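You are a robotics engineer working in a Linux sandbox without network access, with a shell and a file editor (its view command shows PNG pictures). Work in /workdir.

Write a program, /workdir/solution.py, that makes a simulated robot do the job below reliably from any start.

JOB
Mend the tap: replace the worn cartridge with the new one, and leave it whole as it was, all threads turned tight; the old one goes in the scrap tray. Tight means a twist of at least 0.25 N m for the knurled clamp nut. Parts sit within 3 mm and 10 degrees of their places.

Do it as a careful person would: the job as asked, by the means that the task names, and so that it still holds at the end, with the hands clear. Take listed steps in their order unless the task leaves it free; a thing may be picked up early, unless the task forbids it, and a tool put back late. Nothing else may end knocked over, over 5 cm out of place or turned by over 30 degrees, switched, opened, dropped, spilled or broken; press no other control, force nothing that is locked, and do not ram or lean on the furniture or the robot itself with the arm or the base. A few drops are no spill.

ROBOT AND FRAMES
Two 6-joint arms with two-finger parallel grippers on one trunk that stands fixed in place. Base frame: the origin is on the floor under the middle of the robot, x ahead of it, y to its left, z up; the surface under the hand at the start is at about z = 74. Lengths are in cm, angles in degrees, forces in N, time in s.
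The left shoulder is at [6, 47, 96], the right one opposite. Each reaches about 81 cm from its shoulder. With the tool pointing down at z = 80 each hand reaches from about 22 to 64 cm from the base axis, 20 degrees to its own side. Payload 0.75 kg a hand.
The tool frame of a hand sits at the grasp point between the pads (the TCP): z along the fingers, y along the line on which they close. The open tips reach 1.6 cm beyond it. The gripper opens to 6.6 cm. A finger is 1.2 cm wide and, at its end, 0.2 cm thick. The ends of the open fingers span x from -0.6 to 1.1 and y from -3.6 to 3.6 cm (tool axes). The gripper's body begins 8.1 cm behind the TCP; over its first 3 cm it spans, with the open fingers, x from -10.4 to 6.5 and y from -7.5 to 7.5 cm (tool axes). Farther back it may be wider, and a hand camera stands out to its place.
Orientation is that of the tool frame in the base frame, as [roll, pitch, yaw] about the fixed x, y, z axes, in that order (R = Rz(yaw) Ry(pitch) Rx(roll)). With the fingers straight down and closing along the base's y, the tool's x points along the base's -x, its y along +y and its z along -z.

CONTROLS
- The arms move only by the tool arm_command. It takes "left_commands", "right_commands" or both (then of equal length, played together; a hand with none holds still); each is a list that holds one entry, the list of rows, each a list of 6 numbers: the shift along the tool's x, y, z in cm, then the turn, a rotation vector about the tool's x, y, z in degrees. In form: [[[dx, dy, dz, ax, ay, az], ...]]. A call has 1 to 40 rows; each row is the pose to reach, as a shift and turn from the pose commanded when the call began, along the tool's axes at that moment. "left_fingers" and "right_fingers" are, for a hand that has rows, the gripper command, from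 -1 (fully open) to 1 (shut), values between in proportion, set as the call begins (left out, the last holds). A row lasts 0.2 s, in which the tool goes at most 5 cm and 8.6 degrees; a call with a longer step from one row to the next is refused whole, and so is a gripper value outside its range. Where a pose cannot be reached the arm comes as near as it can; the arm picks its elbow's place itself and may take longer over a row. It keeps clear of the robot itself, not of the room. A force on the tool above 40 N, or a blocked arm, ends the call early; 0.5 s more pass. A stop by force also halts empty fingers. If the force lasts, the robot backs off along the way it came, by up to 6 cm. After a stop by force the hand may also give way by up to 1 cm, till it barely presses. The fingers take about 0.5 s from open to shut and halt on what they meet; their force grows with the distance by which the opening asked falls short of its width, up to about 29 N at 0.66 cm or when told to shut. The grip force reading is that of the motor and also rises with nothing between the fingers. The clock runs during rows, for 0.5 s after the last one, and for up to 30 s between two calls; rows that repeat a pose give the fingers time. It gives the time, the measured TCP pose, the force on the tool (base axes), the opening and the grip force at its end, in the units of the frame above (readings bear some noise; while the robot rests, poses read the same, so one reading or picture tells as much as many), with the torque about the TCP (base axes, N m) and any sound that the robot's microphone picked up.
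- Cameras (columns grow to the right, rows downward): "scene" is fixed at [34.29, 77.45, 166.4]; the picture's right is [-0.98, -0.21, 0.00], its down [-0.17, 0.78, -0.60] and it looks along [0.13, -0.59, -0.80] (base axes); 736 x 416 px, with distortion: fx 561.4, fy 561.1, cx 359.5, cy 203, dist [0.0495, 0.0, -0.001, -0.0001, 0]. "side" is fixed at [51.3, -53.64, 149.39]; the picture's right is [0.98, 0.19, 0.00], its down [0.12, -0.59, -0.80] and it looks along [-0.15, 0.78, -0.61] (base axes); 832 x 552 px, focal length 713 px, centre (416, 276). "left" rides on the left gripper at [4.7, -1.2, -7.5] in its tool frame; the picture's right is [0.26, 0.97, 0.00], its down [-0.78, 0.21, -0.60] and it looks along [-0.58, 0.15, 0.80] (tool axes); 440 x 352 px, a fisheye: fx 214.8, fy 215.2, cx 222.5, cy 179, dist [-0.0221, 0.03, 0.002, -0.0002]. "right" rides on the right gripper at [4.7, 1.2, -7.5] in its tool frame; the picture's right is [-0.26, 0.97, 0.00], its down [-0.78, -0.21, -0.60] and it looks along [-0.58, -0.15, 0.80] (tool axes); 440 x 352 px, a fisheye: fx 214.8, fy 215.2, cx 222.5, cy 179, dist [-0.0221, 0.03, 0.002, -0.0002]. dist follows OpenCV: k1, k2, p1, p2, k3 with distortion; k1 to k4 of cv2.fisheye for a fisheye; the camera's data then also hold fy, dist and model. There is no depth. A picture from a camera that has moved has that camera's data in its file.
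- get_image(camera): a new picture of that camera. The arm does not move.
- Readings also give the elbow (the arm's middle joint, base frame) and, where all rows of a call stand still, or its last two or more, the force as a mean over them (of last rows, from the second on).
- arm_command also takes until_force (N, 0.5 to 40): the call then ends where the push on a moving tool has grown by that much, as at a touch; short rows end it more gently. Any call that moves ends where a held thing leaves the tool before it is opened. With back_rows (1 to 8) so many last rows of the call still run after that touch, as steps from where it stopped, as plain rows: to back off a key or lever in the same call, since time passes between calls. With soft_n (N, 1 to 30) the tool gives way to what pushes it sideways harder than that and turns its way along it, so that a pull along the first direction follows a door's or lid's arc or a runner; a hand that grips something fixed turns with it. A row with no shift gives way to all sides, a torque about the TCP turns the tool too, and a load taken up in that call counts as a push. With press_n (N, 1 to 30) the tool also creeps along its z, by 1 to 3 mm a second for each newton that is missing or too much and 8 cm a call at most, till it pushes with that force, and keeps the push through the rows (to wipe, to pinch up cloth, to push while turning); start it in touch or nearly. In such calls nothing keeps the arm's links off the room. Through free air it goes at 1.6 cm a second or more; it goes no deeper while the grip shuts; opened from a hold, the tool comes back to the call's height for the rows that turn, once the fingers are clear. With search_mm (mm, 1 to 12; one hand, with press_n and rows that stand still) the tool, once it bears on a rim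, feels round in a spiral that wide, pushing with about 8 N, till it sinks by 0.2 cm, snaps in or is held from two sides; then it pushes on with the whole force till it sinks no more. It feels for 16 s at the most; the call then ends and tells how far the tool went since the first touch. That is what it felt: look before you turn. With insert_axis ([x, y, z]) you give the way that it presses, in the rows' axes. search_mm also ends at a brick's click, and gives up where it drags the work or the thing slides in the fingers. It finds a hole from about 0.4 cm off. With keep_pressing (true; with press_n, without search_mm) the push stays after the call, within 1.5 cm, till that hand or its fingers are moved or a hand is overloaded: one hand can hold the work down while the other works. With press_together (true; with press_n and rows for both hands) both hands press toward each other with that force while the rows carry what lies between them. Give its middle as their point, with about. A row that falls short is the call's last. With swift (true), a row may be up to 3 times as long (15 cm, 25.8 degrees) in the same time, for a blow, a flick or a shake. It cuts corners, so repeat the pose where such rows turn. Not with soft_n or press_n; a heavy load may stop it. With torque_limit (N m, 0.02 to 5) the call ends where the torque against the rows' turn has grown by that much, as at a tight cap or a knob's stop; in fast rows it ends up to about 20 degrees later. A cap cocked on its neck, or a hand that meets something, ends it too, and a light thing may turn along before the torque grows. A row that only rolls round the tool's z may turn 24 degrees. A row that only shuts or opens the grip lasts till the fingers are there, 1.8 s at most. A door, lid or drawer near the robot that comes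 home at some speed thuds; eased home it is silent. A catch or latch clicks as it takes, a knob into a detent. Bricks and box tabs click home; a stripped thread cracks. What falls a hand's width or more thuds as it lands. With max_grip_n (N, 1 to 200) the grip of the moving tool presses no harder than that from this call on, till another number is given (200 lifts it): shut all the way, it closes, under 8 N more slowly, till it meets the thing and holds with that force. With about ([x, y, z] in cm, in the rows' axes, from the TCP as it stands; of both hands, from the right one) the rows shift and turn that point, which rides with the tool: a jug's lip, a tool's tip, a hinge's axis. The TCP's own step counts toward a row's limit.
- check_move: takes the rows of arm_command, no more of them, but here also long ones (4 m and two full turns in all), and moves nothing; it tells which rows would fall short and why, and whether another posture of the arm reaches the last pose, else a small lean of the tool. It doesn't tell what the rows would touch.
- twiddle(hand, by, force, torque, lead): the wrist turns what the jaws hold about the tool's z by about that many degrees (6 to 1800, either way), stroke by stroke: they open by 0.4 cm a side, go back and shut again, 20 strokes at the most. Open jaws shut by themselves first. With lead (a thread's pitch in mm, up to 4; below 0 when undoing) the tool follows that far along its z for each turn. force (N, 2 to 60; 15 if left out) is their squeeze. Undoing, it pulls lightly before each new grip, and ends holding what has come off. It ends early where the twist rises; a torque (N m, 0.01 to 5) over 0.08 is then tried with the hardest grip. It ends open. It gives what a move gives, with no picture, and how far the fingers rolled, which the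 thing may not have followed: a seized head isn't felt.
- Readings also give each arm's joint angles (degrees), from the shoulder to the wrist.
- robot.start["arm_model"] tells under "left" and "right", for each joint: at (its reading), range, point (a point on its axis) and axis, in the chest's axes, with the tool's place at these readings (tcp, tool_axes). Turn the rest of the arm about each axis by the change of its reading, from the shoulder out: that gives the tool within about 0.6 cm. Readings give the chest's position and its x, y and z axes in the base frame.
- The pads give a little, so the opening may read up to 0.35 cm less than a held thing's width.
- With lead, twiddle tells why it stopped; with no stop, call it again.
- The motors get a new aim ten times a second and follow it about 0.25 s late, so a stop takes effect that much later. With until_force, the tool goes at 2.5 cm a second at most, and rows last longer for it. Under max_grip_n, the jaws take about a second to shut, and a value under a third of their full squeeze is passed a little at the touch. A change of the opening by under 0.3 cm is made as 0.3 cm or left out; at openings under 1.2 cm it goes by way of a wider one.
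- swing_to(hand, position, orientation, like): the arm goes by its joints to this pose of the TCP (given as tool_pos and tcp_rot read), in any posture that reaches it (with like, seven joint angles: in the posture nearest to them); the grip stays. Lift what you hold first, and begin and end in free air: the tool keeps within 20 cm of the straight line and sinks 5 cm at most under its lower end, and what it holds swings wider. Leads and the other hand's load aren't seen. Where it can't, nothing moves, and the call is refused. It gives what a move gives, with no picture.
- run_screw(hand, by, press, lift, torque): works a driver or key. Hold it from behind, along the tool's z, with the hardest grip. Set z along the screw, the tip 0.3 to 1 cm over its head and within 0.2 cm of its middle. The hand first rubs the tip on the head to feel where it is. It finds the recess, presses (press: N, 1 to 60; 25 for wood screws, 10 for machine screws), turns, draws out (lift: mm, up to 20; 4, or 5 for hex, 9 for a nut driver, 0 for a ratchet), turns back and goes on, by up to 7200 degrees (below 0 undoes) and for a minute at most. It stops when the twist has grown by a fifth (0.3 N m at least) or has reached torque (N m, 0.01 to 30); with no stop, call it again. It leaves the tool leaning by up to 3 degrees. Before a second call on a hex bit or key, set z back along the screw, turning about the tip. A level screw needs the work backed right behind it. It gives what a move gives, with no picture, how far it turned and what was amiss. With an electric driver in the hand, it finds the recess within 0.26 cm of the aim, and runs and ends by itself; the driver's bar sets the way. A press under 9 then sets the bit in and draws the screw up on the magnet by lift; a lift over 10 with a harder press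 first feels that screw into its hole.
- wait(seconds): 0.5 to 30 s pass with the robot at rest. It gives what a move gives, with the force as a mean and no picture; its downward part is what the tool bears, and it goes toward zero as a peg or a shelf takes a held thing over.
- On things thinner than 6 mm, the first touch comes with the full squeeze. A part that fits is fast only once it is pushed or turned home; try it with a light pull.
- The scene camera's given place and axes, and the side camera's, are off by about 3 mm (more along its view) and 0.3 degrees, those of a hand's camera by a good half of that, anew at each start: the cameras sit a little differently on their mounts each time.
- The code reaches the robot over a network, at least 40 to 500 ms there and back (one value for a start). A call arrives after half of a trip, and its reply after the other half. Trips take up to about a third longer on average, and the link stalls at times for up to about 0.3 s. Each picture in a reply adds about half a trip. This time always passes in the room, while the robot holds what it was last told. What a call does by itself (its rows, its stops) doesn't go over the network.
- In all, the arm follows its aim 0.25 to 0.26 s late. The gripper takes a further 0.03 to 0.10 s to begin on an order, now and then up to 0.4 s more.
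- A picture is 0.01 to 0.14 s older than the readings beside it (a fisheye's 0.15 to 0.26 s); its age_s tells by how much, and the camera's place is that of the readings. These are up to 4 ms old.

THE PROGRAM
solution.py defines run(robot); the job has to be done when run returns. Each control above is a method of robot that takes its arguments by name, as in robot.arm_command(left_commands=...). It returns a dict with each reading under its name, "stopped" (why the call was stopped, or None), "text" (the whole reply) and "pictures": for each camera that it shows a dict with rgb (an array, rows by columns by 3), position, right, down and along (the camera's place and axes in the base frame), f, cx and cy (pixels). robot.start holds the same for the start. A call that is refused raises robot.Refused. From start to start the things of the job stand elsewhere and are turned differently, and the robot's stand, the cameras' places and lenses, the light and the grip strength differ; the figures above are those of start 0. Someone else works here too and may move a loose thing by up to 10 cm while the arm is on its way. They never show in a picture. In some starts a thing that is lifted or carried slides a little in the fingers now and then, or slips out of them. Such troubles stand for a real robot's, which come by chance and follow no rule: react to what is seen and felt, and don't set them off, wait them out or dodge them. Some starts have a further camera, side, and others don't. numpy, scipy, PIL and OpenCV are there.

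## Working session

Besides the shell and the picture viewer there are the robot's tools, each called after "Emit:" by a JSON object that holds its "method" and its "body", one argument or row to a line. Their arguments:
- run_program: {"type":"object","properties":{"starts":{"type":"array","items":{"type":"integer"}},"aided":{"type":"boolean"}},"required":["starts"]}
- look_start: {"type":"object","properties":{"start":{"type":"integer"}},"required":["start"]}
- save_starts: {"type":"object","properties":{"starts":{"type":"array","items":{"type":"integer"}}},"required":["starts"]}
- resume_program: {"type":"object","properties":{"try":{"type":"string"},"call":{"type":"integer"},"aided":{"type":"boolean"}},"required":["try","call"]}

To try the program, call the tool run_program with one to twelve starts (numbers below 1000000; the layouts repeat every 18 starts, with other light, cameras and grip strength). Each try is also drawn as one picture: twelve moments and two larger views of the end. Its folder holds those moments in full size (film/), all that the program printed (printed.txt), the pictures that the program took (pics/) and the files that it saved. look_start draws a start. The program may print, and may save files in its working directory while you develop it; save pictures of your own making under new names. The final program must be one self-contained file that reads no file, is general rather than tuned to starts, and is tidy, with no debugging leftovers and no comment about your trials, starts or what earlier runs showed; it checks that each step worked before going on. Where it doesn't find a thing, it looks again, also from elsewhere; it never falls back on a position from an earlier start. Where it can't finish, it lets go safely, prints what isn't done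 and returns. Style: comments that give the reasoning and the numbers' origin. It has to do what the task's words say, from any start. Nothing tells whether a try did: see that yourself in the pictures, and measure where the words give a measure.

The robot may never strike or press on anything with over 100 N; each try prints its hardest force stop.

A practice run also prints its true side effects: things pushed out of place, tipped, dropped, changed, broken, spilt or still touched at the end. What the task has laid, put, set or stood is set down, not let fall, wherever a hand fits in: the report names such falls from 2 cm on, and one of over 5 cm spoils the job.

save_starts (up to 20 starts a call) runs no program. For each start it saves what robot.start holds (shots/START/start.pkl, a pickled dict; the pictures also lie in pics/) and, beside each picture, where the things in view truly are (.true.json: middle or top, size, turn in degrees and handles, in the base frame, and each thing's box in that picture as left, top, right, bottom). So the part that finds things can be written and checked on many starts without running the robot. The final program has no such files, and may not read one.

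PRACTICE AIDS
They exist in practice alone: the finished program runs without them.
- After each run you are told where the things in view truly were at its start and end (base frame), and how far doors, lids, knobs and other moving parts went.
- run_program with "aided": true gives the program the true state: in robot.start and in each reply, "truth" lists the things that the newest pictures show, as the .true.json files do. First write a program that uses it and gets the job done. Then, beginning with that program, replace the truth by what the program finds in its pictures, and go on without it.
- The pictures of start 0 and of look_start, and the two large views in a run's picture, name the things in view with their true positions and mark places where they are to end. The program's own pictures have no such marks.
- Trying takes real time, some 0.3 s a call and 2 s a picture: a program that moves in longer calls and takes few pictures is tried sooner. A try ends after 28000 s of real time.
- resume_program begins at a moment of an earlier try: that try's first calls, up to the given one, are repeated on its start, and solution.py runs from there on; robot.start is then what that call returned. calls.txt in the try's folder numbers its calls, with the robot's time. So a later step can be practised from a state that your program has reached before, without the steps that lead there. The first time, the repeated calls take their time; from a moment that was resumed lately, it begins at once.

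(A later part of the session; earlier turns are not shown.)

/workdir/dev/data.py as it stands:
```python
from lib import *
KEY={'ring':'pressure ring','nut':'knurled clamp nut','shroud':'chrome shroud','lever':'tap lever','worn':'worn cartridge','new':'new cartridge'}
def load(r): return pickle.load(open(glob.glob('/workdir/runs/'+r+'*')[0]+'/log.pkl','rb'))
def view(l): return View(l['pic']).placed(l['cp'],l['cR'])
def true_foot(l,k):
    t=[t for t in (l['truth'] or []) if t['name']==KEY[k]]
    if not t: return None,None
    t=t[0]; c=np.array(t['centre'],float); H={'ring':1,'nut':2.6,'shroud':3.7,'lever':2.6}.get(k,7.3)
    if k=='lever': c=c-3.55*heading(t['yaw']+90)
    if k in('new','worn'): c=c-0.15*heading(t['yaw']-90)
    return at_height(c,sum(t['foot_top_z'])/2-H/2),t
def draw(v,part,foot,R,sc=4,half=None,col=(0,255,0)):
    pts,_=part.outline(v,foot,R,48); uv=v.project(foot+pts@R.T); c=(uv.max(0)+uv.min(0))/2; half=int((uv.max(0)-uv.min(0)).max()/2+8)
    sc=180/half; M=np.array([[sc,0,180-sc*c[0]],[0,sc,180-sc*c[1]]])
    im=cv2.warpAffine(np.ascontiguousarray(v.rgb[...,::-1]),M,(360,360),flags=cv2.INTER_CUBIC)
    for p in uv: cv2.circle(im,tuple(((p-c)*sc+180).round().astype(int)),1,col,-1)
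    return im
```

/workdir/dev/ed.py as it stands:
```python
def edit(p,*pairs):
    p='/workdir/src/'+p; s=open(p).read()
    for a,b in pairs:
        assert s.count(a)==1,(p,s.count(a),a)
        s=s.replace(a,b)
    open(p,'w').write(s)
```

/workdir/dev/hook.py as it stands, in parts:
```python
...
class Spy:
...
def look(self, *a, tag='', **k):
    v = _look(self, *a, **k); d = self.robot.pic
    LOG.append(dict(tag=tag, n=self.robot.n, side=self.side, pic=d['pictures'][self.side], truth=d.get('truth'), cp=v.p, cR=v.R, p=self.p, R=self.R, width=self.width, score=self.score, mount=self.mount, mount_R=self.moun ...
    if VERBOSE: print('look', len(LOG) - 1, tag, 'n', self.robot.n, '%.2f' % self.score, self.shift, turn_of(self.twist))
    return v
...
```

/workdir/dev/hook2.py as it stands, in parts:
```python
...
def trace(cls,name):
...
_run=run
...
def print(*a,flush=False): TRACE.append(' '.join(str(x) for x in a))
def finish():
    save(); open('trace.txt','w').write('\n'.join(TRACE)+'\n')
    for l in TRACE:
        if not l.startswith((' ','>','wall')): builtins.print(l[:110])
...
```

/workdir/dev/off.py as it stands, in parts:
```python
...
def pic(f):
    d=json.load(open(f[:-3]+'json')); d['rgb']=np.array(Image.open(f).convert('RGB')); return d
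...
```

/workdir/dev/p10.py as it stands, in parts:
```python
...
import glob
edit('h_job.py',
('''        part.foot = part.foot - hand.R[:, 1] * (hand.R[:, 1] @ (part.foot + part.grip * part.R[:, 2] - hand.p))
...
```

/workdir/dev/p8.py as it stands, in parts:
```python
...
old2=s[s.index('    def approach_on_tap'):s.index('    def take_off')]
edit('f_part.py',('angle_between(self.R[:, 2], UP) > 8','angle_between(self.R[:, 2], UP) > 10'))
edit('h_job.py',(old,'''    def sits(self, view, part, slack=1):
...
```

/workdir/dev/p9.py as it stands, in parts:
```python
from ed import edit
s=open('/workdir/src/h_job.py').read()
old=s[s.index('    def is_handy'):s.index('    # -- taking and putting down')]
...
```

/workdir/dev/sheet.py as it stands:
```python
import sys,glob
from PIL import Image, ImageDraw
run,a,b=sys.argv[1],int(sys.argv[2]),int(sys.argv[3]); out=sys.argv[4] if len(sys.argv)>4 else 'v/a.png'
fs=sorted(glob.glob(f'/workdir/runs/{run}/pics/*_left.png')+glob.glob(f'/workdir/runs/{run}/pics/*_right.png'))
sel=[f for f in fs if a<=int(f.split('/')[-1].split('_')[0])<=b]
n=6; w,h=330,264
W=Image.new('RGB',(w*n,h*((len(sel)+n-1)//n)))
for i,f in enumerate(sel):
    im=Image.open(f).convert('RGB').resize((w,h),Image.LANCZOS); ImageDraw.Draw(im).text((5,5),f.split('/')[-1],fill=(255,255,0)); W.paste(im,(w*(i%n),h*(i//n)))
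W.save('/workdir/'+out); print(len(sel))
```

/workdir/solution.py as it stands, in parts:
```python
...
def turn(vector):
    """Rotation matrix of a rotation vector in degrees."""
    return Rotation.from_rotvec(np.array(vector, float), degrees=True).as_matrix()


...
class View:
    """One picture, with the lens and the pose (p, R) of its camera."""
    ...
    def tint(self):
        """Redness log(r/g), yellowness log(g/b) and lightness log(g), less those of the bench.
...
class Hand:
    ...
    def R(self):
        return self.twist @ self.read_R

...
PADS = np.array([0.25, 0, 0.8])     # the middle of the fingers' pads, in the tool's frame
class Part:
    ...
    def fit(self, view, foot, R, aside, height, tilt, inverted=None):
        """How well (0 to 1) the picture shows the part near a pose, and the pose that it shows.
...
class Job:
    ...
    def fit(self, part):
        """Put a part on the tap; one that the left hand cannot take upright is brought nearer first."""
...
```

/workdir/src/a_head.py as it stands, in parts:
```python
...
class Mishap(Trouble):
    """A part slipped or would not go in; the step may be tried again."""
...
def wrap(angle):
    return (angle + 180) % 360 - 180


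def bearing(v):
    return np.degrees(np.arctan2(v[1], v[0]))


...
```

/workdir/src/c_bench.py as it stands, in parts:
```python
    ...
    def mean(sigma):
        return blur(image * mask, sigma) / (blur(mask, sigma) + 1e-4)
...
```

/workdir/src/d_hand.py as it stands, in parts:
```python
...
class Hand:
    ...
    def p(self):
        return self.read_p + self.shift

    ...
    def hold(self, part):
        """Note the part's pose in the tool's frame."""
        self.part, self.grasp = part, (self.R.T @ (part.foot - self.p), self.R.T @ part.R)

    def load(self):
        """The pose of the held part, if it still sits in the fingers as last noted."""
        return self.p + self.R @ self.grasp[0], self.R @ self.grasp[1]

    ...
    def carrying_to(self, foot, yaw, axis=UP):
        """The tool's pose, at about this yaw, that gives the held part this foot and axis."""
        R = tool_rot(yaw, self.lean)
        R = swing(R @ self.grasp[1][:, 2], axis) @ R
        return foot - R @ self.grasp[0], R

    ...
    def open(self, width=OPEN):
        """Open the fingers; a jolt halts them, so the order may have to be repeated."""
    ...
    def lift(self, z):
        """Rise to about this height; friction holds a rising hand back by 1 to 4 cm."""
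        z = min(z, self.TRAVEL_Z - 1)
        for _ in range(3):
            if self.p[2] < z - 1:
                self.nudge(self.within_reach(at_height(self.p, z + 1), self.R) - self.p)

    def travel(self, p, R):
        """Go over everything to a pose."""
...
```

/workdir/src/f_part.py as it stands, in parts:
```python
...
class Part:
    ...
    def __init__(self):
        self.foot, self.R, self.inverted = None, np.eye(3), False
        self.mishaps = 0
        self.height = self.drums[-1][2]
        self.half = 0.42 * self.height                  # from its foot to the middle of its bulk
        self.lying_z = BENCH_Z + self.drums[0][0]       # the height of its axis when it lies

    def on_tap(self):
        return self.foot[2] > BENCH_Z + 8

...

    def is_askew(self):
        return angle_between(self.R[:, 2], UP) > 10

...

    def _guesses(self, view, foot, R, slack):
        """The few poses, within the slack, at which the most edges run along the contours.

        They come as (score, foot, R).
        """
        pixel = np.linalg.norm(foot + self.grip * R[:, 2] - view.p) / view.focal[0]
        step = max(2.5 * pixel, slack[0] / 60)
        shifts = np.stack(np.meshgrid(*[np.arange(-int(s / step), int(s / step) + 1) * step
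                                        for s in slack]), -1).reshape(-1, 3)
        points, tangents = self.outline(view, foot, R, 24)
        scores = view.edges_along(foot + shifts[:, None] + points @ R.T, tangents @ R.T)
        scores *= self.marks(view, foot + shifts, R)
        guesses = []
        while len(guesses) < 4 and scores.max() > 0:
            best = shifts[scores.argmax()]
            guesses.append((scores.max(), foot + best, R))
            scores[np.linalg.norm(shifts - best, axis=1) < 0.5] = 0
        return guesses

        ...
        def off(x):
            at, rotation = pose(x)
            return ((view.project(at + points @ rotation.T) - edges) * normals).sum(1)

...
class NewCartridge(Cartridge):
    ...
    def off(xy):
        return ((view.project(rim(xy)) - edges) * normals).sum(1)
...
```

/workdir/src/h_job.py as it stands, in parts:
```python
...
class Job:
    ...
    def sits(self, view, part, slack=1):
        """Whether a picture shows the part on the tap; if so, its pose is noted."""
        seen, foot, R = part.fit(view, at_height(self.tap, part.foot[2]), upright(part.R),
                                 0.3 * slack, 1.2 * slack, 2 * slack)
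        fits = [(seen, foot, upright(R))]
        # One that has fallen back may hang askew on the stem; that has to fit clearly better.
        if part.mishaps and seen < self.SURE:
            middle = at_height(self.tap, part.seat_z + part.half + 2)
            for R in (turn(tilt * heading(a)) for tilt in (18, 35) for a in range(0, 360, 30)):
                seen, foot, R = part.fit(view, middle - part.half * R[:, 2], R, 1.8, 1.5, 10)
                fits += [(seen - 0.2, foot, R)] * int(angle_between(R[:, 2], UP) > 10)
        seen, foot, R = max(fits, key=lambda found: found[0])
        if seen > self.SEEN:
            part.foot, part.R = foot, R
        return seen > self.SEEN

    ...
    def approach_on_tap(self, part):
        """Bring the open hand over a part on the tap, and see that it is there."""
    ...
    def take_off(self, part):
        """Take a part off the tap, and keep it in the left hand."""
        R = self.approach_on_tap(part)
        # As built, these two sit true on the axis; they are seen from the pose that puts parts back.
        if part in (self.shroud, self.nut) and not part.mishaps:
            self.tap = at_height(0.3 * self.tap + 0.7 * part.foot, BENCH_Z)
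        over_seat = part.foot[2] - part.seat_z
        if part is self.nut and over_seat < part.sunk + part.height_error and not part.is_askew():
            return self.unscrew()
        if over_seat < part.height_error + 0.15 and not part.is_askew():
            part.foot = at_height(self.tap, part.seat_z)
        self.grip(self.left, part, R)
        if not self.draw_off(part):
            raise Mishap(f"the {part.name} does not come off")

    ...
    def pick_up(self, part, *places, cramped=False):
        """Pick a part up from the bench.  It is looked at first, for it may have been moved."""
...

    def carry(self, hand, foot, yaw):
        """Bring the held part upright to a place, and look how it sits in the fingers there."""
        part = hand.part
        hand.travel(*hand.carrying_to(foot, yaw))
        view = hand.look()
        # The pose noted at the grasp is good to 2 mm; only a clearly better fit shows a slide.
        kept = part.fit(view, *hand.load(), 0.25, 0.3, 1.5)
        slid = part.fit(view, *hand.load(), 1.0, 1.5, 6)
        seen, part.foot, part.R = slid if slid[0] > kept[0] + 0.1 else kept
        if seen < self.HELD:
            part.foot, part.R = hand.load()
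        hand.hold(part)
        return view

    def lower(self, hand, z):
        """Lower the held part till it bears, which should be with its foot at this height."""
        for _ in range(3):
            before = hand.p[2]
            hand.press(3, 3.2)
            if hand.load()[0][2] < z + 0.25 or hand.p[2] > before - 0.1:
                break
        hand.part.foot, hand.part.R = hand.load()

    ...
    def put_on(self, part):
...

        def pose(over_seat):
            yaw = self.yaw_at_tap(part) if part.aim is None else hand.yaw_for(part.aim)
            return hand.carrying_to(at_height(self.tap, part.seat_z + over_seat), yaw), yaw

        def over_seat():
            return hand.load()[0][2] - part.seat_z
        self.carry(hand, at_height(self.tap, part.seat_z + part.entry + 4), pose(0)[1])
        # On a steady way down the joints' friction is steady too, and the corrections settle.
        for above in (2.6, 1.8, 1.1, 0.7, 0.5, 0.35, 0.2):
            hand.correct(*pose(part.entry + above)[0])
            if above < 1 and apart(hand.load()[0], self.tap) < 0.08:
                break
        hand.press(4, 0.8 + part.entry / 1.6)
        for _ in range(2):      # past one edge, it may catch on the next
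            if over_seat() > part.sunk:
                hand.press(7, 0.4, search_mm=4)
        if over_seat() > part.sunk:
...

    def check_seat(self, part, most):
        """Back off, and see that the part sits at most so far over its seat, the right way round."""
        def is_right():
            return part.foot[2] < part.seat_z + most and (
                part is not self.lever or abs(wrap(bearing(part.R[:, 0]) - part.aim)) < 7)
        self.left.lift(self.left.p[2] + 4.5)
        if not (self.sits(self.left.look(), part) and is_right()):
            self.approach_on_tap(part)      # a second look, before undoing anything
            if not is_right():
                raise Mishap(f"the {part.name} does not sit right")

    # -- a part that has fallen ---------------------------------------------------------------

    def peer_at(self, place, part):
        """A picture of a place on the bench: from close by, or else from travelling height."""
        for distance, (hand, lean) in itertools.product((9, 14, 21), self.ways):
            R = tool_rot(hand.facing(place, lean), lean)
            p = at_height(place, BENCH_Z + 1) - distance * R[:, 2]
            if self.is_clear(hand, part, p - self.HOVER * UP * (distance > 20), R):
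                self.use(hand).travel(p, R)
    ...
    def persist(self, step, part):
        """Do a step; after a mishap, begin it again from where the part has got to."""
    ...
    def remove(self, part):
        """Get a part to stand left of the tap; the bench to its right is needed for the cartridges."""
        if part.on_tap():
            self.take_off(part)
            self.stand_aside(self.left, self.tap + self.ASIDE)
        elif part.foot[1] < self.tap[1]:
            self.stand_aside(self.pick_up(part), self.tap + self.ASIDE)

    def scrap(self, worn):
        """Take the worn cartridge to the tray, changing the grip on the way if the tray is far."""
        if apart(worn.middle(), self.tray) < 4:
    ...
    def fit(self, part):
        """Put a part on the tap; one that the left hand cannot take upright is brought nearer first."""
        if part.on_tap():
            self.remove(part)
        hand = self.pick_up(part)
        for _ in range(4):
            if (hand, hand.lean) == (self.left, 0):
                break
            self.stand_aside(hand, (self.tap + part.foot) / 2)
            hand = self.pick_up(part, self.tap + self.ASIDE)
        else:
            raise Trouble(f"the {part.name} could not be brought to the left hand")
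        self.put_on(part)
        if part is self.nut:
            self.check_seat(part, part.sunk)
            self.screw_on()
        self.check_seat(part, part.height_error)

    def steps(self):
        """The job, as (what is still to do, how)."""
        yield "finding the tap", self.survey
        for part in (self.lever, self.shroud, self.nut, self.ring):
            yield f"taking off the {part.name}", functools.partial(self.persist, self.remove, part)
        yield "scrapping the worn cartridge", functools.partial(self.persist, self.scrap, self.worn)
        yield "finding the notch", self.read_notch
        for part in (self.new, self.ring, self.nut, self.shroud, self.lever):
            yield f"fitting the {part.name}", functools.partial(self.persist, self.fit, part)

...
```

```bash
cd /workdir/dev && cat > t65.py <<'EOF'
import glob,re,numpy as np
SEAT={'lever':88.9,'shroud':85.1,'clamp':85.5,'pressure':86.6,'worn':83.3,'new':83.3}
rows={k:[] for k in ('lever','shroud','clamp','pressure','new')}
for f in sorted(glob.glob('/workdir/runs/0[2-4]*/trace.txt')):
    step=None; built={}; prev=None
    for l in open(f):
        if l.startswith('>'): prev=step; step=l.split()[1:3]; first=True; continue
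        m=re.search(r'fit \d+ (\w+).* q (\S+) \[\s*(\S+)\s+(\S+)\s+(\S+)\s*\].*T \[.*z(\S+)',l)
        if not m or not step or not first: continue
        first=False; k=m.group(1); 
        if float(m.group(2))<0.5: continue
        dz=float(m.group(5).rstrip(']'))-SEAT[k]
        if step[0]=='take_off': built.setdefault('new' if k=='worn' else k,dz)
        if step[0]=='check_seat' and k in built and abs(float(m.group(6))-SEAT[k])<0.15: rows[k].append((built[k],dz,f.split('/')[3]))
for k,r in rows.items():
    a=np.array([x[:2] for x in r]); d=a[:,1]-a[:,0]
    print(k,len(r),'built %.2f+-%.2f [%.2f %.2f]'%(a[:,0].mean(),a[:,0].std(),a[:,0].min(),a[:,0].max()),'after %.2f+-%.2f [%.2f %.2f]'%(a[:,1].mean(),a[:,1].std(),a[:,1].min(),a[:,1].max()),'diff %.2f+-%.2f [%.2f %.2f]'%(d.mean(),d.std(),d.min(),d.max()), 'vs max(0,built): max %.2f'%(a[:,1]-np.maximum(0,a[:,0])).max())
EOF
python3 t65.py; sed -n '/take_off clamp/,/take_off pressure/p' ../runs/047_start82/trace.txt | cut -c1-170; sed -n '/take_off clamp/,/take_off pressure/p' ../runs/047_start87/trace.txt | cut -c1-170
```

```text
lever 33 built -0.10+-0.05 [-0.22 -0.01] after -0.17+-0.11 [-0.38 0.01] diff -0.07+-0.09 [-0.27 0.12] vs max(0,built): max 0.01
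shroud 33 built 0.00+-0.09 [-0.15 0.29] after -0.03+-0.06 [-0.15 0.10] diff -0.03+-0.09 [-0.30 0.13] vs max(0,built): max 0.10
clamp 41 built 0.02+-0.06 [-0.08 0.18] after 0.15+-0.25 [-0.13 1.16] diff 0.13+-0.28 [-0.09 1.24] vs max(0,built): max 1.16
pressure 48 built 0.19+-0.27 [-0.14 1.43] after 0.12+-0.13 [-0.13 0.38] diff -0.07+-0.27 [-1.38 0.06] vs max(0,built): max 0.06
new 51 built 0.29+-0.11 [-0.04 0.51] after 0.13+-0.14 [-0.13 0.58] diff -0.16+-0.16 [-0.55 0.18] vs max(0,built): max 0.18
> take_off clamp nut n 61 t 123 wall 116
    fit 12 clamp nu q 0.80 [49.8  15.68 85.51] d [-0.04 -0.    0.01] tilt 0.2 yaw 0.0 T [49.0, 15.0] y-90 t0 z85.5
    roll 320.0 -> 319.3 Mz 0.01 p [49.79 15.68 87.79] F [-1.4  0.7  7.1] w 4.91
    roll 320.0 -> 318.7 Mz -0.06 p [49.77 15.74 87.67] F [-1.9  1.8  5. ] w 4.84
    roll 320.0 -> 319.6 Mz -0.08 p [49.74 15.78 87.66] F [-2.7  1.5  2.3] w 4.84
    roll 320.0 -> 319.6 Mz -0.03 p [49.77 15.77 87.66] F [-1.   0.8  1.4] w 4.91
    roll 320.0 -> 319.7 Mz -0.01 p [49.7  15.78 87.74] F [-0.4  1.  -0.8] w 4.91
    press 8 up  3s d [-0.17  0.11  1.38] F [-0.9  0.3 -3.2] | anchored d [-0.11  0.05 -0.18] F [ 5.5 -3.9 -1.3] foot [49.5  15.86 87.3 ] w 4.91
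    press 30 up  3s d [0.06 0.03 4.94] F [ 1.8 -0.9 -3.5] | anchored d [-0.07  0.06 -0.16] F [ 5.4 -4.2  0.4] foot [49.46 15.98 92.07] w 4.91
> stand_aside clamp nut n 95 t 198 wall 188
    fit 14 clamp nu q 0.96 [37.14 39.73 93.64] d [-0.07  0.08  0.03] tilt 2.0 yaw -137.6 T [36.0, 39.1] y-72 t2 z93.5
    fit 14 clamp nu q 0.96 [37.13 39.73 93.65] d [-0.09  0.09  0.04] tilt 2.2 yaw -137.6 T [36.0, 39.1] y-72 t2 z93.5
> set_down clamp nut n 100 t 207 wall 199
    press 3   5s d [-0.06  0.06 -1.53] F [0.5 1.  1.5] | anchored d [-0.06 -0.01 -0.02] F [-0.9 -0.2 -1.7] foot [33.94 39.95 74.51] w 4.91
    press 3   5s d [ 0.12 -0.04 -0.56] F [ 1.3 -1.3  2. ] | anchored d [-0.06  0.05  0.01] F [ 0.6  0.  -1.3] foot [34.01 39.96 73.96] w 4.91
    fit 15 clamp nu q 0.96 [33.91 39.76 74.01] d [-0.1  -0.19  0.01] tilt 0.1 yaw -137.2 T [32.7, 39.2] y-72 t0 z74.0
> take_off pressure ring n 108 t 224 wall 216
> take_off clamp nut n 61 t 143 wall 129
    fit 12 clamp nu q 0.69 [54.   25.75 85.47] d [-0.03 -0.   -0.03] tilt 0.2 yaw -0.0 T [54.0, 25.0] y-90 t0 z85.5
    roll 320.0 -> 319.2 Mz -0.07 p [53.8  25.93 87.34] F [-4.8  2.9  4.5] w 4.85
    roll 320.0 -> 319.6 Mz -0.01 p [53.99 25.71 87.36] F [-0.4 -0.1  0.6] w 4.85
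    roll 320.0 -> 319.4 Mz -0.07 p [53.97 25.75 87.39] F [ 0.6 -1.  -0.1] w 4.85
    roll 320.0 -> 319.5 Mz -0.04 p [53.88 25.87 87.43] F [ 0.6 -0.8  3.2] w 4.85
    roll 320.0 -> 319.7 Mz -0.02 p [53.87 25.85 87.52] F [ 4.4 -1.3  5.4] w 4.85
    press 8 up  4s d [-0.28  0.1   1.08] F [ 0.8 -0.3 -4.5] | anchored d [ 0.    0.05 -0.11] F [ 7.  -3.5  0. ] foot [53.7  25.92 87.07] w 4.85
    press 30 up  4s d [-0.12  0.05  4.76] F [ 1.3 -0.6 -4. ] | anchored d [-0.04  0.04 -0.1 ] F [ 6.4 -2.8  0.4] foot [53.5  26.03 91.72] w 4.85
> stand_aside clamp nut n 96 t 232 wall 211
    fit 14 clamp nu q 0.92 [40.65 50.52 93.94] d [-0.18  0.03  0.06] tilt 2.6 yaw -128.2 T [40.7, 50.0] y-85 t2 z93.8
    fit 14 clamp nu q 0.92 [40.64 50.52 93.95] d [-0.19  0.04  0.07] tilt 2.8 yaw -128.2 T [40.7, 50.0] y-85 t2 z93.8
> set_down clamp nut n 101 t 243 wall 227
    press 3   5s d [-0.11 -0.02 -1.95] F [0.6 0.1 2.5] | anchored d [ 0.    0.   -0.01] F [1.8 1.  0.6] foot [38.17 50.02 74.26] w 4.85
    press 3   5s d [0.04 0.01 0.  ] F [-0.7  0.1  5.3] | anchored d [0. 0. 0.] F [ 2.  -0.9  1. ] foot [38.21 50.03 74.26] w 4.85
    fit 15 clamp nu q 0.95 [38.3  49.41 74.02] d [ 0.09 -0.62  0.02] tilt 0.1 yaw -127.4 T [38.2, 48.9] y-86 t0 z74.0
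> take_off pressure ring n 109 t 263 wall 248
```

```bash
cd /workdir/dev && ls ../runs/046_start82/pics | grep png | tr '\n' ' ' | cut -c1-700; echo; python3 sheet.py 046_start82 80 215; cat ../runs/046_start87/printed.txt; grep -v "arm_command$\|get_image$\|swing_to$" ../runs/046_start87/calls.txt | head
```

```text
000_left.png 000_right.png 000_scene.png 000_side.png 005_scene.png 008_left.png 012_left.png 016_left.png 020_left.png 024_left.png 028_left.png 032_left.png 044_left.png 052_left.png 057_left.png 072_left.png 079_left.png 084_left.png 087_left.png 126_left.png 131_left.png 135_left.png 142_left.png 145_left.png 152_left.png 156_left.png 163_left.png 166_left.png 178_left.png 180_left.png 184_left.png 196_left.png 205_left.png 210_left.png 221_left.png 228_left.png 234_right.png 242_right.png 250_right.png 256_right.png 262_left.png 267_left.png 273_right.png 281_right.png 287_right.png 294_right.png 299_left.png 304_left.png 311_left.png 317_left.png 333_left.png 337_left.png 345_left.png 

17
The tap is mended, and the worn cartridge is in the scrap tray.
```

View /workdir/v/a.png

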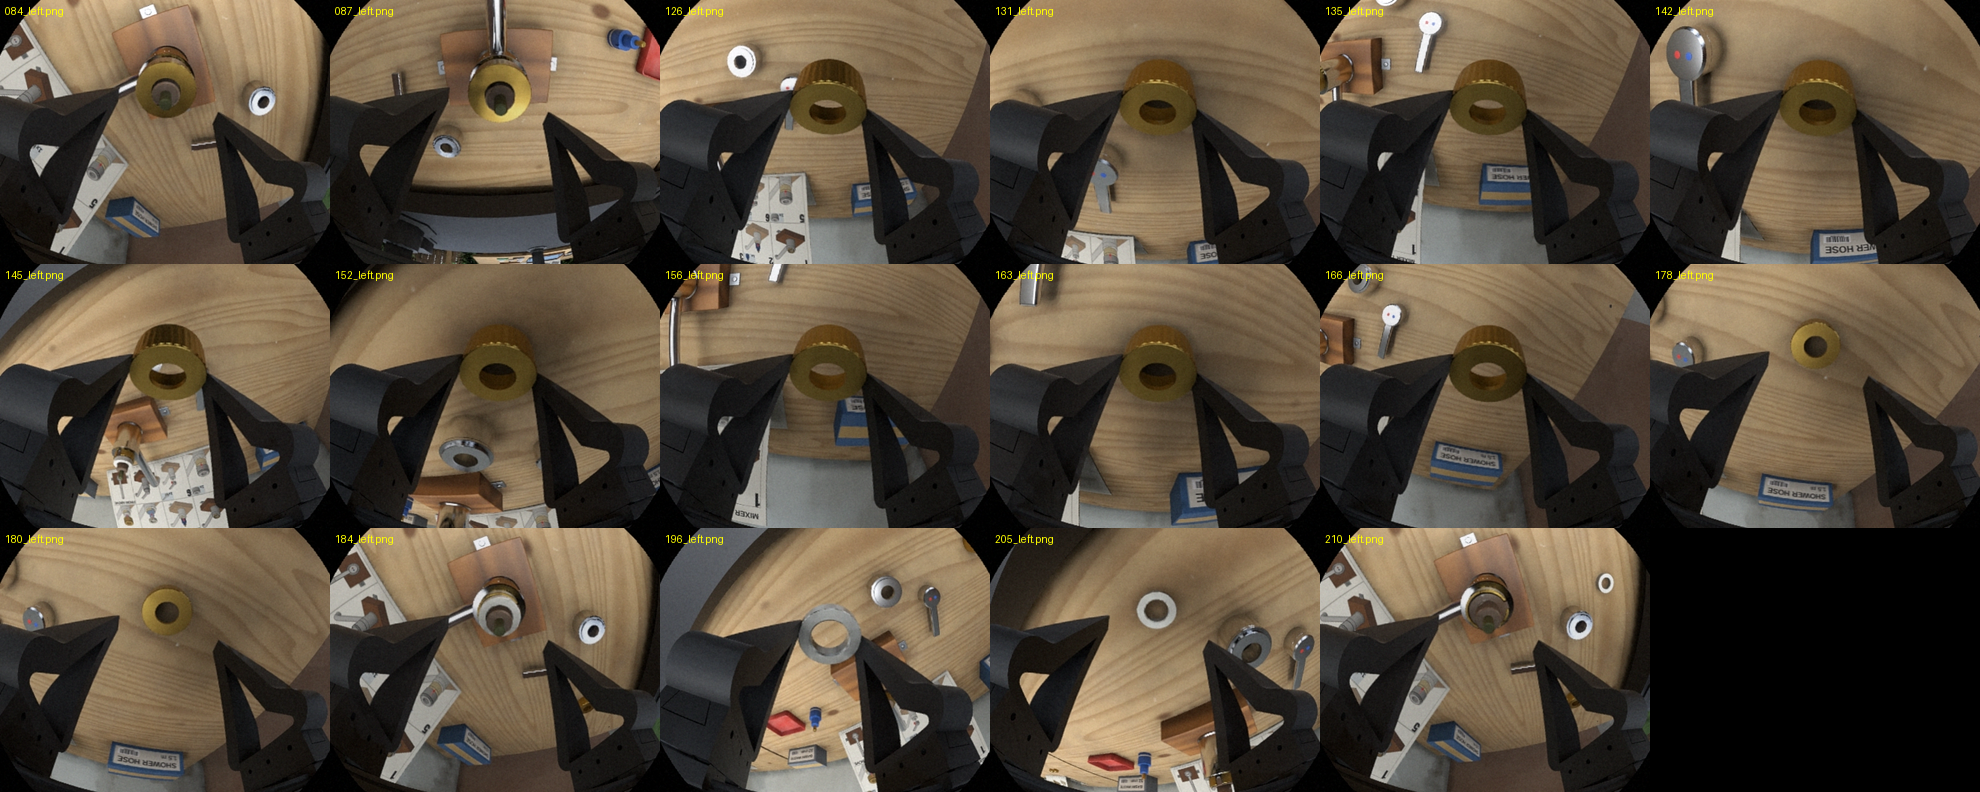

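```bash
cd /workdir/dev && cp solution_046.py ../solution.py && cat > t66.py <<'EOF'
from off import *
import time
def test(run,ns,cls,grasp):
    run=glob.glob('/workdir/runs/'+run)[0]
    for n in ns:
        v=View(pic(run+'/pics/%03d_left.png'%n)); v.tint()
        # tool frame from the nominal mount
        right,down,along=np.array([0.26,0.97,0]),np.array([-0.78,0.21,-0.6]),np.array([-0.58,0.15,0.8])
        u,_,vt=np.linalg.svd(np.c_[right,down,along]); mR=u@vt; R=v.R@mR.T; p=v.p-R@np.array([4.7,-1.2,-7.5])
        part=cls(); foot=p+R@grasp; Q=R@np.diag([-1,1,-1.]); t0=time.time()
        out=[part.fit(v,foot,Q,0.25,0.3,1.5),part.fit(v,foot,Q,1.0,1.5,6)]
        for a in (-30,-15,15,30):
            T=turn(a*R[:,1]); c=p+R@PADS
            out.append(part.fit(v,c+T@(foot-c),T@Q,1.0,1.5,8))
        print(n,' | '.join('%.2f t%.0f z%.1f'%(q,np.degrees(np.arcsin(R[:,0]@S[:,2])),R[:,2]@(f-p)) for q,f,S in out),'%.1fs'%(time.time()-t0))
test('046_start82',(126,135,145,156,166),Nut,np.array([0.25,0,1.7]))
test('046_start90',(480,),Nut,np.array([0.25,0,2.2]))
test('046_start90',(287,320,344),Ring,np.array([0.25,0,2.0]))
EOF
python3 t66.py
```

```text
126 0.00 t0 z1.9 | 0.47 t-1 z3.1 | 0.51 t31 z2.4 | 0.60 t18 z2.7 | 0.46 t-15 z3.3 | 0.96 t-21 z3.8 1.7s
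135 0.00 t-0 z1.8 | 0.48 t-1 z3.2 | 0.51 t30 z2.4 | 0.52 t16 z2.8 | 0.45 t-16 z3.5 | 0.55 t-26 z2.8 1.6s
145 0.00 t0 z1.6 | 0.50 t2 z3.3 | 0.53 t28 z3.0 | 0.47 t10 z3.1 | 0.94 t-17 z3.8 | 0.69 t-21 z3.7 1.3s
156 0.00 t0 z1.9 | 0.51 t0 z2.9 | 0.47 t28 z2.8 | 0.44 t16 z2.7 | 0.86 t-16 z3.8 | 0.46 t-28 z3.0 1.8s
166 0.00 t0 z1.8 | 0.56 t-1 z2.6 | 0.53 t30 z2.5 | 0.49 t15 z2.6 | 0.91 t-14 z3.8 | 0.58 t-24 z3.5 1.8s
480 0.93 t-1 z2.3 | 0.94 t-1 z2.3 | 0.62 t27 z1.7 | 0.92 t1 z2.4 | 0.63 t-10 z2.4 | 0.63 t-30 z2.3 1.5s
287 0.87 t-0 z2.0 | 0.91 t1 z2.1 | 0.68 t29 z2.1 | 0.81 t16 z2.1 | 0.66 t-17 z2.4 | 0.64 t-28 z2.4 1.3s
320 0.50 t0 z2.0 | 0.81 t3 z2.0 | 0.67 t30 z2.0 | 0.81 t7 z2.1 | 0.67 t-17 z2.3 | 0.55 t-32 z2.5 1.4s
344 0.91 t0 z2.1 | 0.91 t1 z2.1 | 0.67 t30 z2.3 | 0.80 t6 z2.2 | 0.61 t-17 z2.4 | 0.60 t-32 z2.1 1.2s
```

```bash
cd /workdir/dev && cat > p11.py <<'EOF'
from ed import edit
s=open('/workdir/src/h_job.py').read()
old=s[s.index('    def carry(self'):s.index('    def lower(self')]
edit('f_part.py',('''        self.mishaps = 0
''','''        self.mishaps = 0
        self.reads_high = 0.0       # how much too high a picture puts it, as built: blur enlarges it
'''))
edit('h_job.py',
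(old,'''    def carry(self, hand, foot, yaw):
        """Bring the held part upright to a place, and look how it sits in the fingers there."""
        part = hand.part
        hand.travel(*hand.carrying_to(foot, yaw))
        view, (foot, R) = hand.look(), hand.load()
        # The pose noted at the grasp is good to 2 mm; only a clearly better fit shows a slide,
        # and a far better one that the part has also swivelled between the pads.
        fits = [(0, *part.fit(view, foot, R, 0.25, 0.3, 1.5)), (0.1, *part.fit(view, foot, R, 1.0, 1.5, 6))]
        if fits[1][1] < self.SURE:
            pads = hand.p + hand.R @ PADS
            for swivel in (turn(angle * hand.R[:, 1]) for angle in (-30, -15, 15, 30)):
                lower = pads + swivel @ (foot - R[:, 2] - pads)
                fits.append((0.35, *part.fit(view, lower, swivel @ R, 1.0, 1.5, 8)))
        _, seen, *pose = max(fits, key=lambda found: found[1] - found[0])
        part.foot, part.R = pose if seen > self.HELD else (foot, R)
        hand.hold(part)
        return view

'''),
('''        if part.mishaps and seen < self.SURE:
''','''        if (part.mishaps or slack > 1) and seen < self.SURE:
'''),
('[(seen - 0.2, foot, R)]','[(seen - 0.25, foot, R)]'),
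('''        over_seat = part.foot[2] - part.seat_z
        if part is self.nut and''','''        if not part.mishaps and 0 < part.foot[2] - part.seat_z < 0.6:
            part.reads_high = part.foot[2] - part.seat_z
        over_seat = part.over_seat()
        if part is self.nut and'''),
('''            return part.foot[2] < part.seat_z + most and (
''','''            return part.over_seat() < most and (
'''),
('''        for above in (2.6, 1.8,''','''        for above in  (2.6, 1.8,'''),
('''        # On a steady way down''','''        if part.is_askew():
            raise Mishap(f"the {part.name} has swivelled in the fingers")
        # On a steady way down'''),
('''        for above in  (2.6, 1.8,''','''        for above in (2.6, 1.8,'''),
('''        if part.on_tap():
            self.remove(part)
        hand = self.pick_up(part)
''','''        if part.on_tap():
            if part is self.ring and self.sits_right(part, part.height_error):
                return
            self.remove(part)
        if part is self.nut and part.mishaps and part.tried_on:
            self.persist(self.fit, self.ring)       # coming off, it may have dragged the loose ring up
        hand = self.pick_up(part)
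'''),
)
edit('f_part.py',('''    def is_askew(self):''','''    def over_seat(self):
        """How much higher than as built the last picture showed it on the tap."""
        return self.foot[2] - self.seat_z - self.reads_high

    def is_askew(self):'''))
s=open('/workdir/src/h_job.py').read()
old=s[s.index('    def check_seat(self'):s.index('    # -- a part that has fallen')]
edit('h_job.py',(old,'''    def check_seat(self, part, most):
        """Back off, and see that the part sits at most so far over its seat, the right way round."""
        self.left.lift(self.left.p[2] + 4.5)
        if not (self.sits(self.left.look(), part) and part.sits_right(most)):
            self.approach_on_tap(part)      # a second look, before undoing anything
            if not part.sits_right(most):
                raise Mishap(f"the {part.name} does not sit right")

'''),
('''            if part is self.ring and self.sits_right(part, part.height_error):
                return
            self.remove(part)
        if part is self.nut and part.mishaps and part.tried_on:
            self.persist(self.fit, self.ring)       # coming off, it may have dragged the loose ring up
''','''            self.remove(part)
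        if part is self.nut and part.mishaps:
            self.persist(self.resettle, self.ring)
'''),
('''    def steps(self):''','''    def resettle(self, ring):
        """See that the loose ring still sits right: the nut may have dragged it up as it came off."""
        if ring.on_tap():
            self.approach_on_tap(ring)
        if not (ring.on_tap() and ring.sits_right(ring.height_error)):
            self.fit(ring)

    def steps(self):'''))
edit('f_part.py',('''    def is_askew(self):''','''    def sits_right(self, most):
        return self.over_seat() < most and not self.is_askew()

    def is_askew(self):'''),
('''    def _guesses(self, view, foot, R, slack):
        if R[2, 2] < 0.5:''','''    def sits_right(self, most):
        return super().sits_right(most) and abs(wrap(bearing(self.R[:, 0]) - self.aim)) < 7

    def _guesses(self, view, foot, R, slack):
        if R[2, 2] < 0.5:'''))
EOF
python3 p11.py && cat > hook11.py <<'EOF'


# practice only: false alarms at the nut's two checks
LEFT=[]
_check=Job.check_seat
def check_seat(self,part,most):
    _check(self,part,most)
    if part is self.nut and LEFT and LEFT[0]==(most>0.5):
        LEFT.pop(0); raise Mishap('forced alarm')
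Job.check_seat=check_seat
def run(robot):
    LEFT[:]=[True,True,False]
    try: _run(Spy(robot))
    finally: finish()
EOF
./mk.sh hook.py hook2.py hook11.py; sed -n '/def take_off/,/def grip_for/p;/def fit(self, part)/,/def steps/p' ../src/h_job.py
```

```text
2248 ../solution.py
    def take_off(self, part):
        """Take a part off the tap, and keep it in the left hand."""
        R = self.approach_on_tap(part)
        # As built, these two sit true on the axis; they are seen from the pose that puts parts back.
        if part in (self.shroud, self.nut) and not part.mishaps:
            self.tap = at_height(0.3 * self.tap + 0.7 * part.foot, BENCH_Z)
        if not part.mishaps and 0 < part.foot[2] - part.seat_z < 0.6:
            part.reads_high = part.foot[2] - part.seat_z
        over_seat = part.over_seat()
        if part is self.nut and over_seat < part.sunk + part.height_error and not part.is_askew():
            return self.unscrew()
        if over_seat < part.height_error + 0.15 and not part.is_askew():
            part.foot = at_height(self.tap, part.seat_z)
        self.grip(self.left, part, R)
        if not self.draw_off(part):
            raise Mishap(f"the {part.name} does not come off")

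    def grip_for(self, part, *places):
    def fit(self, part):
        """Put a part on the tap; one that the left hand cannot take upright is brought nearer first."""
        if part.on_tap():
            self.remove(part)
        if part is self.nut and part.mishaps:
            self.persist(self.resettle, self.ring)
        hand = self.pick_up(part)
        for _ in range(4):
            if (hand, hand.lean) == (self.left, 0):
                break
            self.stand_aside(hand, (self.tap + part.foot) / 2)
            hand = self.pick_up(part, self.tap + self.ASIDE)
        else:
            raise Trouble(f"the {part.name} could not be brought to the left hand")
        self.put_on(part)
        if part is self.nut:
            self.check_seat(part, part.sunk)
            self.screw_on()
        self.check_seat(part, part.height_error)

    def resettle(self, ring):
        """See that the loose ring still sits right: the nut may have dragged it up as it came off."""
        if ring.on_tap():
            self.approach_on_tap(ring)
        if not (ring.on_tap() and ring.sits_right(ring.height_error)):
            self.fit(ring)

    def steps(self):
```

Emit:
{"method": "run_program", "body": {
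  "starts": [90,82,86],
  "aided": true
}}

```text
start 90: the program ran to its end; ended at 1346 s after 607 calls; force stops 0; side effects: none; picture: runs/048_start90/film.png
truly, at the start (base frame, cm): new cartridge middle [35.6, -4.1, 77.6], turned 40.0 degrees; chrome shroud middle [49.0, 25.0, 87.0], turned -90.0 degrees; tap lever middle [52.6, 25.0, 90.2], turned -90.0 degrees; mixer scrap top [37.2, 12.4, 74.4], turned -74.0 degrees
truly, at the end (base frame, cm): new cartridge middle [48.8, 25.0, 87.0], turned -89.0 degrees; pressure ring middle [48.7, 25.2, 88.8], turned -83.0 degrees; knurled clamp nut middle [48.8, 25.1, 89.2], turned -179.0 degrees; chrome shroud middle [35.2, 35.4, 75.9], turned -176.0 degrees; tap lever middle [44.8, 43.3, 75.3], turned -92.0 degrees; worn cartridge middle [37.4, 12.4, 78.0], turned 162.0 degrees; mixer scrap top [37.2, 12.4, 74.4], turned -74.0 degrees
forced alarm; trying again
the clamp nut slipped; trying again
the clamp nut did not find its way in; trying again
the clamp nut did not find its way in; trying again
the clamp nut did not find its way in; trying again
the clamp nut did not find its way in; trying again
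the clamp nut did not find its way in; trying again
the clamp nut did not find its way in; trying again
Stopped: the clamp nut could not be handled.  Not done: fitting the clamp nut, fitting the shroud, fitting the

start 82: the program crashed; ended at 1481 s after 778 calls; force stops 0; side effects: mixer shroud is still touched; picture: runs/048_start82/film.png
truly, at the start (base frame, cm): new cartridge middle [55.1, -5.8, 77.6], turned -132.0 degrees; chrome shroud middle [49.0, 15.0, 87.0], turned -90.0 degrees; tap lever middle [52.6, 15.0, 90.2], turned -90.0 degrees; mixer scrap top [54.4, -19.0, 74.4], turned -94.0 degrees; scrap tray middle [54.4, -19.0, 75.2], turned -94.0 degrees
truly, at the end (base frame, cm): new cartridge middle [48.9, 15.0, 86.9], turned -92.0 degrees; knurled clamp nut middle [49.0, 15.0, 86.8], turned -177.0 degrees; chrome shroud middle [32.9, -1.0, 98.5], turned 14.0 degrees; tap lever middle [44.6, 33.3, 75.3], turned -90.0 degrees; worn cartridge middle [54.9, -18.6, 78.0], turned 134.0 degrees; mixer scrap top [54.4, -19.0, 74.4], turned -94.0 degrees; scrap tray middle [54.4, -19.0, 75.2], turned -94.0 degrees
forced alarm; trying again
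forced alarm; trying again
forced alarm; trying again
the shroud did not find its way in; trying again
the shroud slipped; trying again
Traceback (most recent call last):
  File "solution.py", line 2247, in run
    try: _run(Spy(robot))
         ~~~~^^^^^^^^^^^^
  File "solution.py", line 2068, in run
    step()
    ~~~~^^
  File "solution.py", line 1982, in persist
    self.recover(part)
    ~~~~~~~~~~~~^^^^^^
  File "solution.py", line 2171, in g
    try: return f(self,*a,**k)
                ~^^^^^^^^^^^^^
  File "solution.py", line 1975, in recover
    self.retrieve(part)
    ~~~~~~~~~~~~~^^^^^^
  File "solution.py", line 2171, in g
    try: return f(self,*a,**k)
                ~^^^^^^^^^^^^^
  File "solution.py", line 1884, in retrieve
    self.turn_over(part)
    ~~~~~~~~~~~~~~^^^^^^
  File "solution.py", line 2171, in g
    try: return f(self,*a,**k)
                ~^^^^^^^^^^^^^
  File "solution.py", line 1855, in turn_over
    view, frame = taker.look(), swing(R[:, 2], UP)
                  ~~~~~~~~~~^^
  File "solution.py", line 2176, in look2
    v=look(self,*a,tag=TAG[0],**k)
  File "solution.py", line 2098, in look
    v = _look(self, *a, **k); d = self.robot.pic
  File "solution.py", line 613, in look
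    found, self.score = self.bench.match(view, 0.6, 2)
                        ~~~~~~~~~~~~~~~~^^^^^^^^^^^^^^
  File "solution.py", line 475, in match
    view, score = self._refine(view, picture, self._layer(view, skip), scales, 7, prior)
                  ~~~~~~~~~~~~^^^^^^^^^^^^^^^^^^^^^^^^^^^^^^^^^^^^^^^^^^^^^^^^^^^^^^^^^^
  File "solution.py", line 409, in _refine
    cell = points[1, 0, 0] - points[0, 0, 0]
           ~~~~~~^^^^^^^^^
IndexError: index 1 is out of bounds for axis 0 with size 0

start 86: the program ran to its end; ended at 1681 s after 871 calls; force stops 0; side effects: none; picture: runs/048_start86/film.png
truly, at the start (base frame, cm): new cartridge middle [42.0, 5.2, 77.6], turned 106.0 degrees; chrome shroud middle [49.0, 20.0, 87.0], turned -90.0 degrees; tap lever middle [52.6, 20.0, 90.2], turned -90.0 degrees; mixer scrap top [56.3, 1.4, 74.4], turned -34.0 degrees; scrap tray middle [56.3, 1.4, 75.2], turned -34.0 degrees
truly, at the end (base frame, cm): new cartridge middle [48.9, 20.0, 86.9], turned -90.0 degrees; chrome shroud middle [49.0, 20.0, 87.0], turned -90.0 degrees; tap lever middle [52.6, 20.0, 90.2], turned -90.0 degrees; worn cartridge middle [57.2, 0.9, 78.0], turned 143.0 degrees; mixer scrap top [56.3, 1.4, 74.4], turned -34.0 degrees
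the lever slipped; trying again
the clamp nut slipped; trying again
forced alarm; trying again
the pressure ring was not gripped; trying again
forced alarm; trying again
forced alarm; trying again
The tap is mended, and the worn cartridge is in the scrap tray.
```

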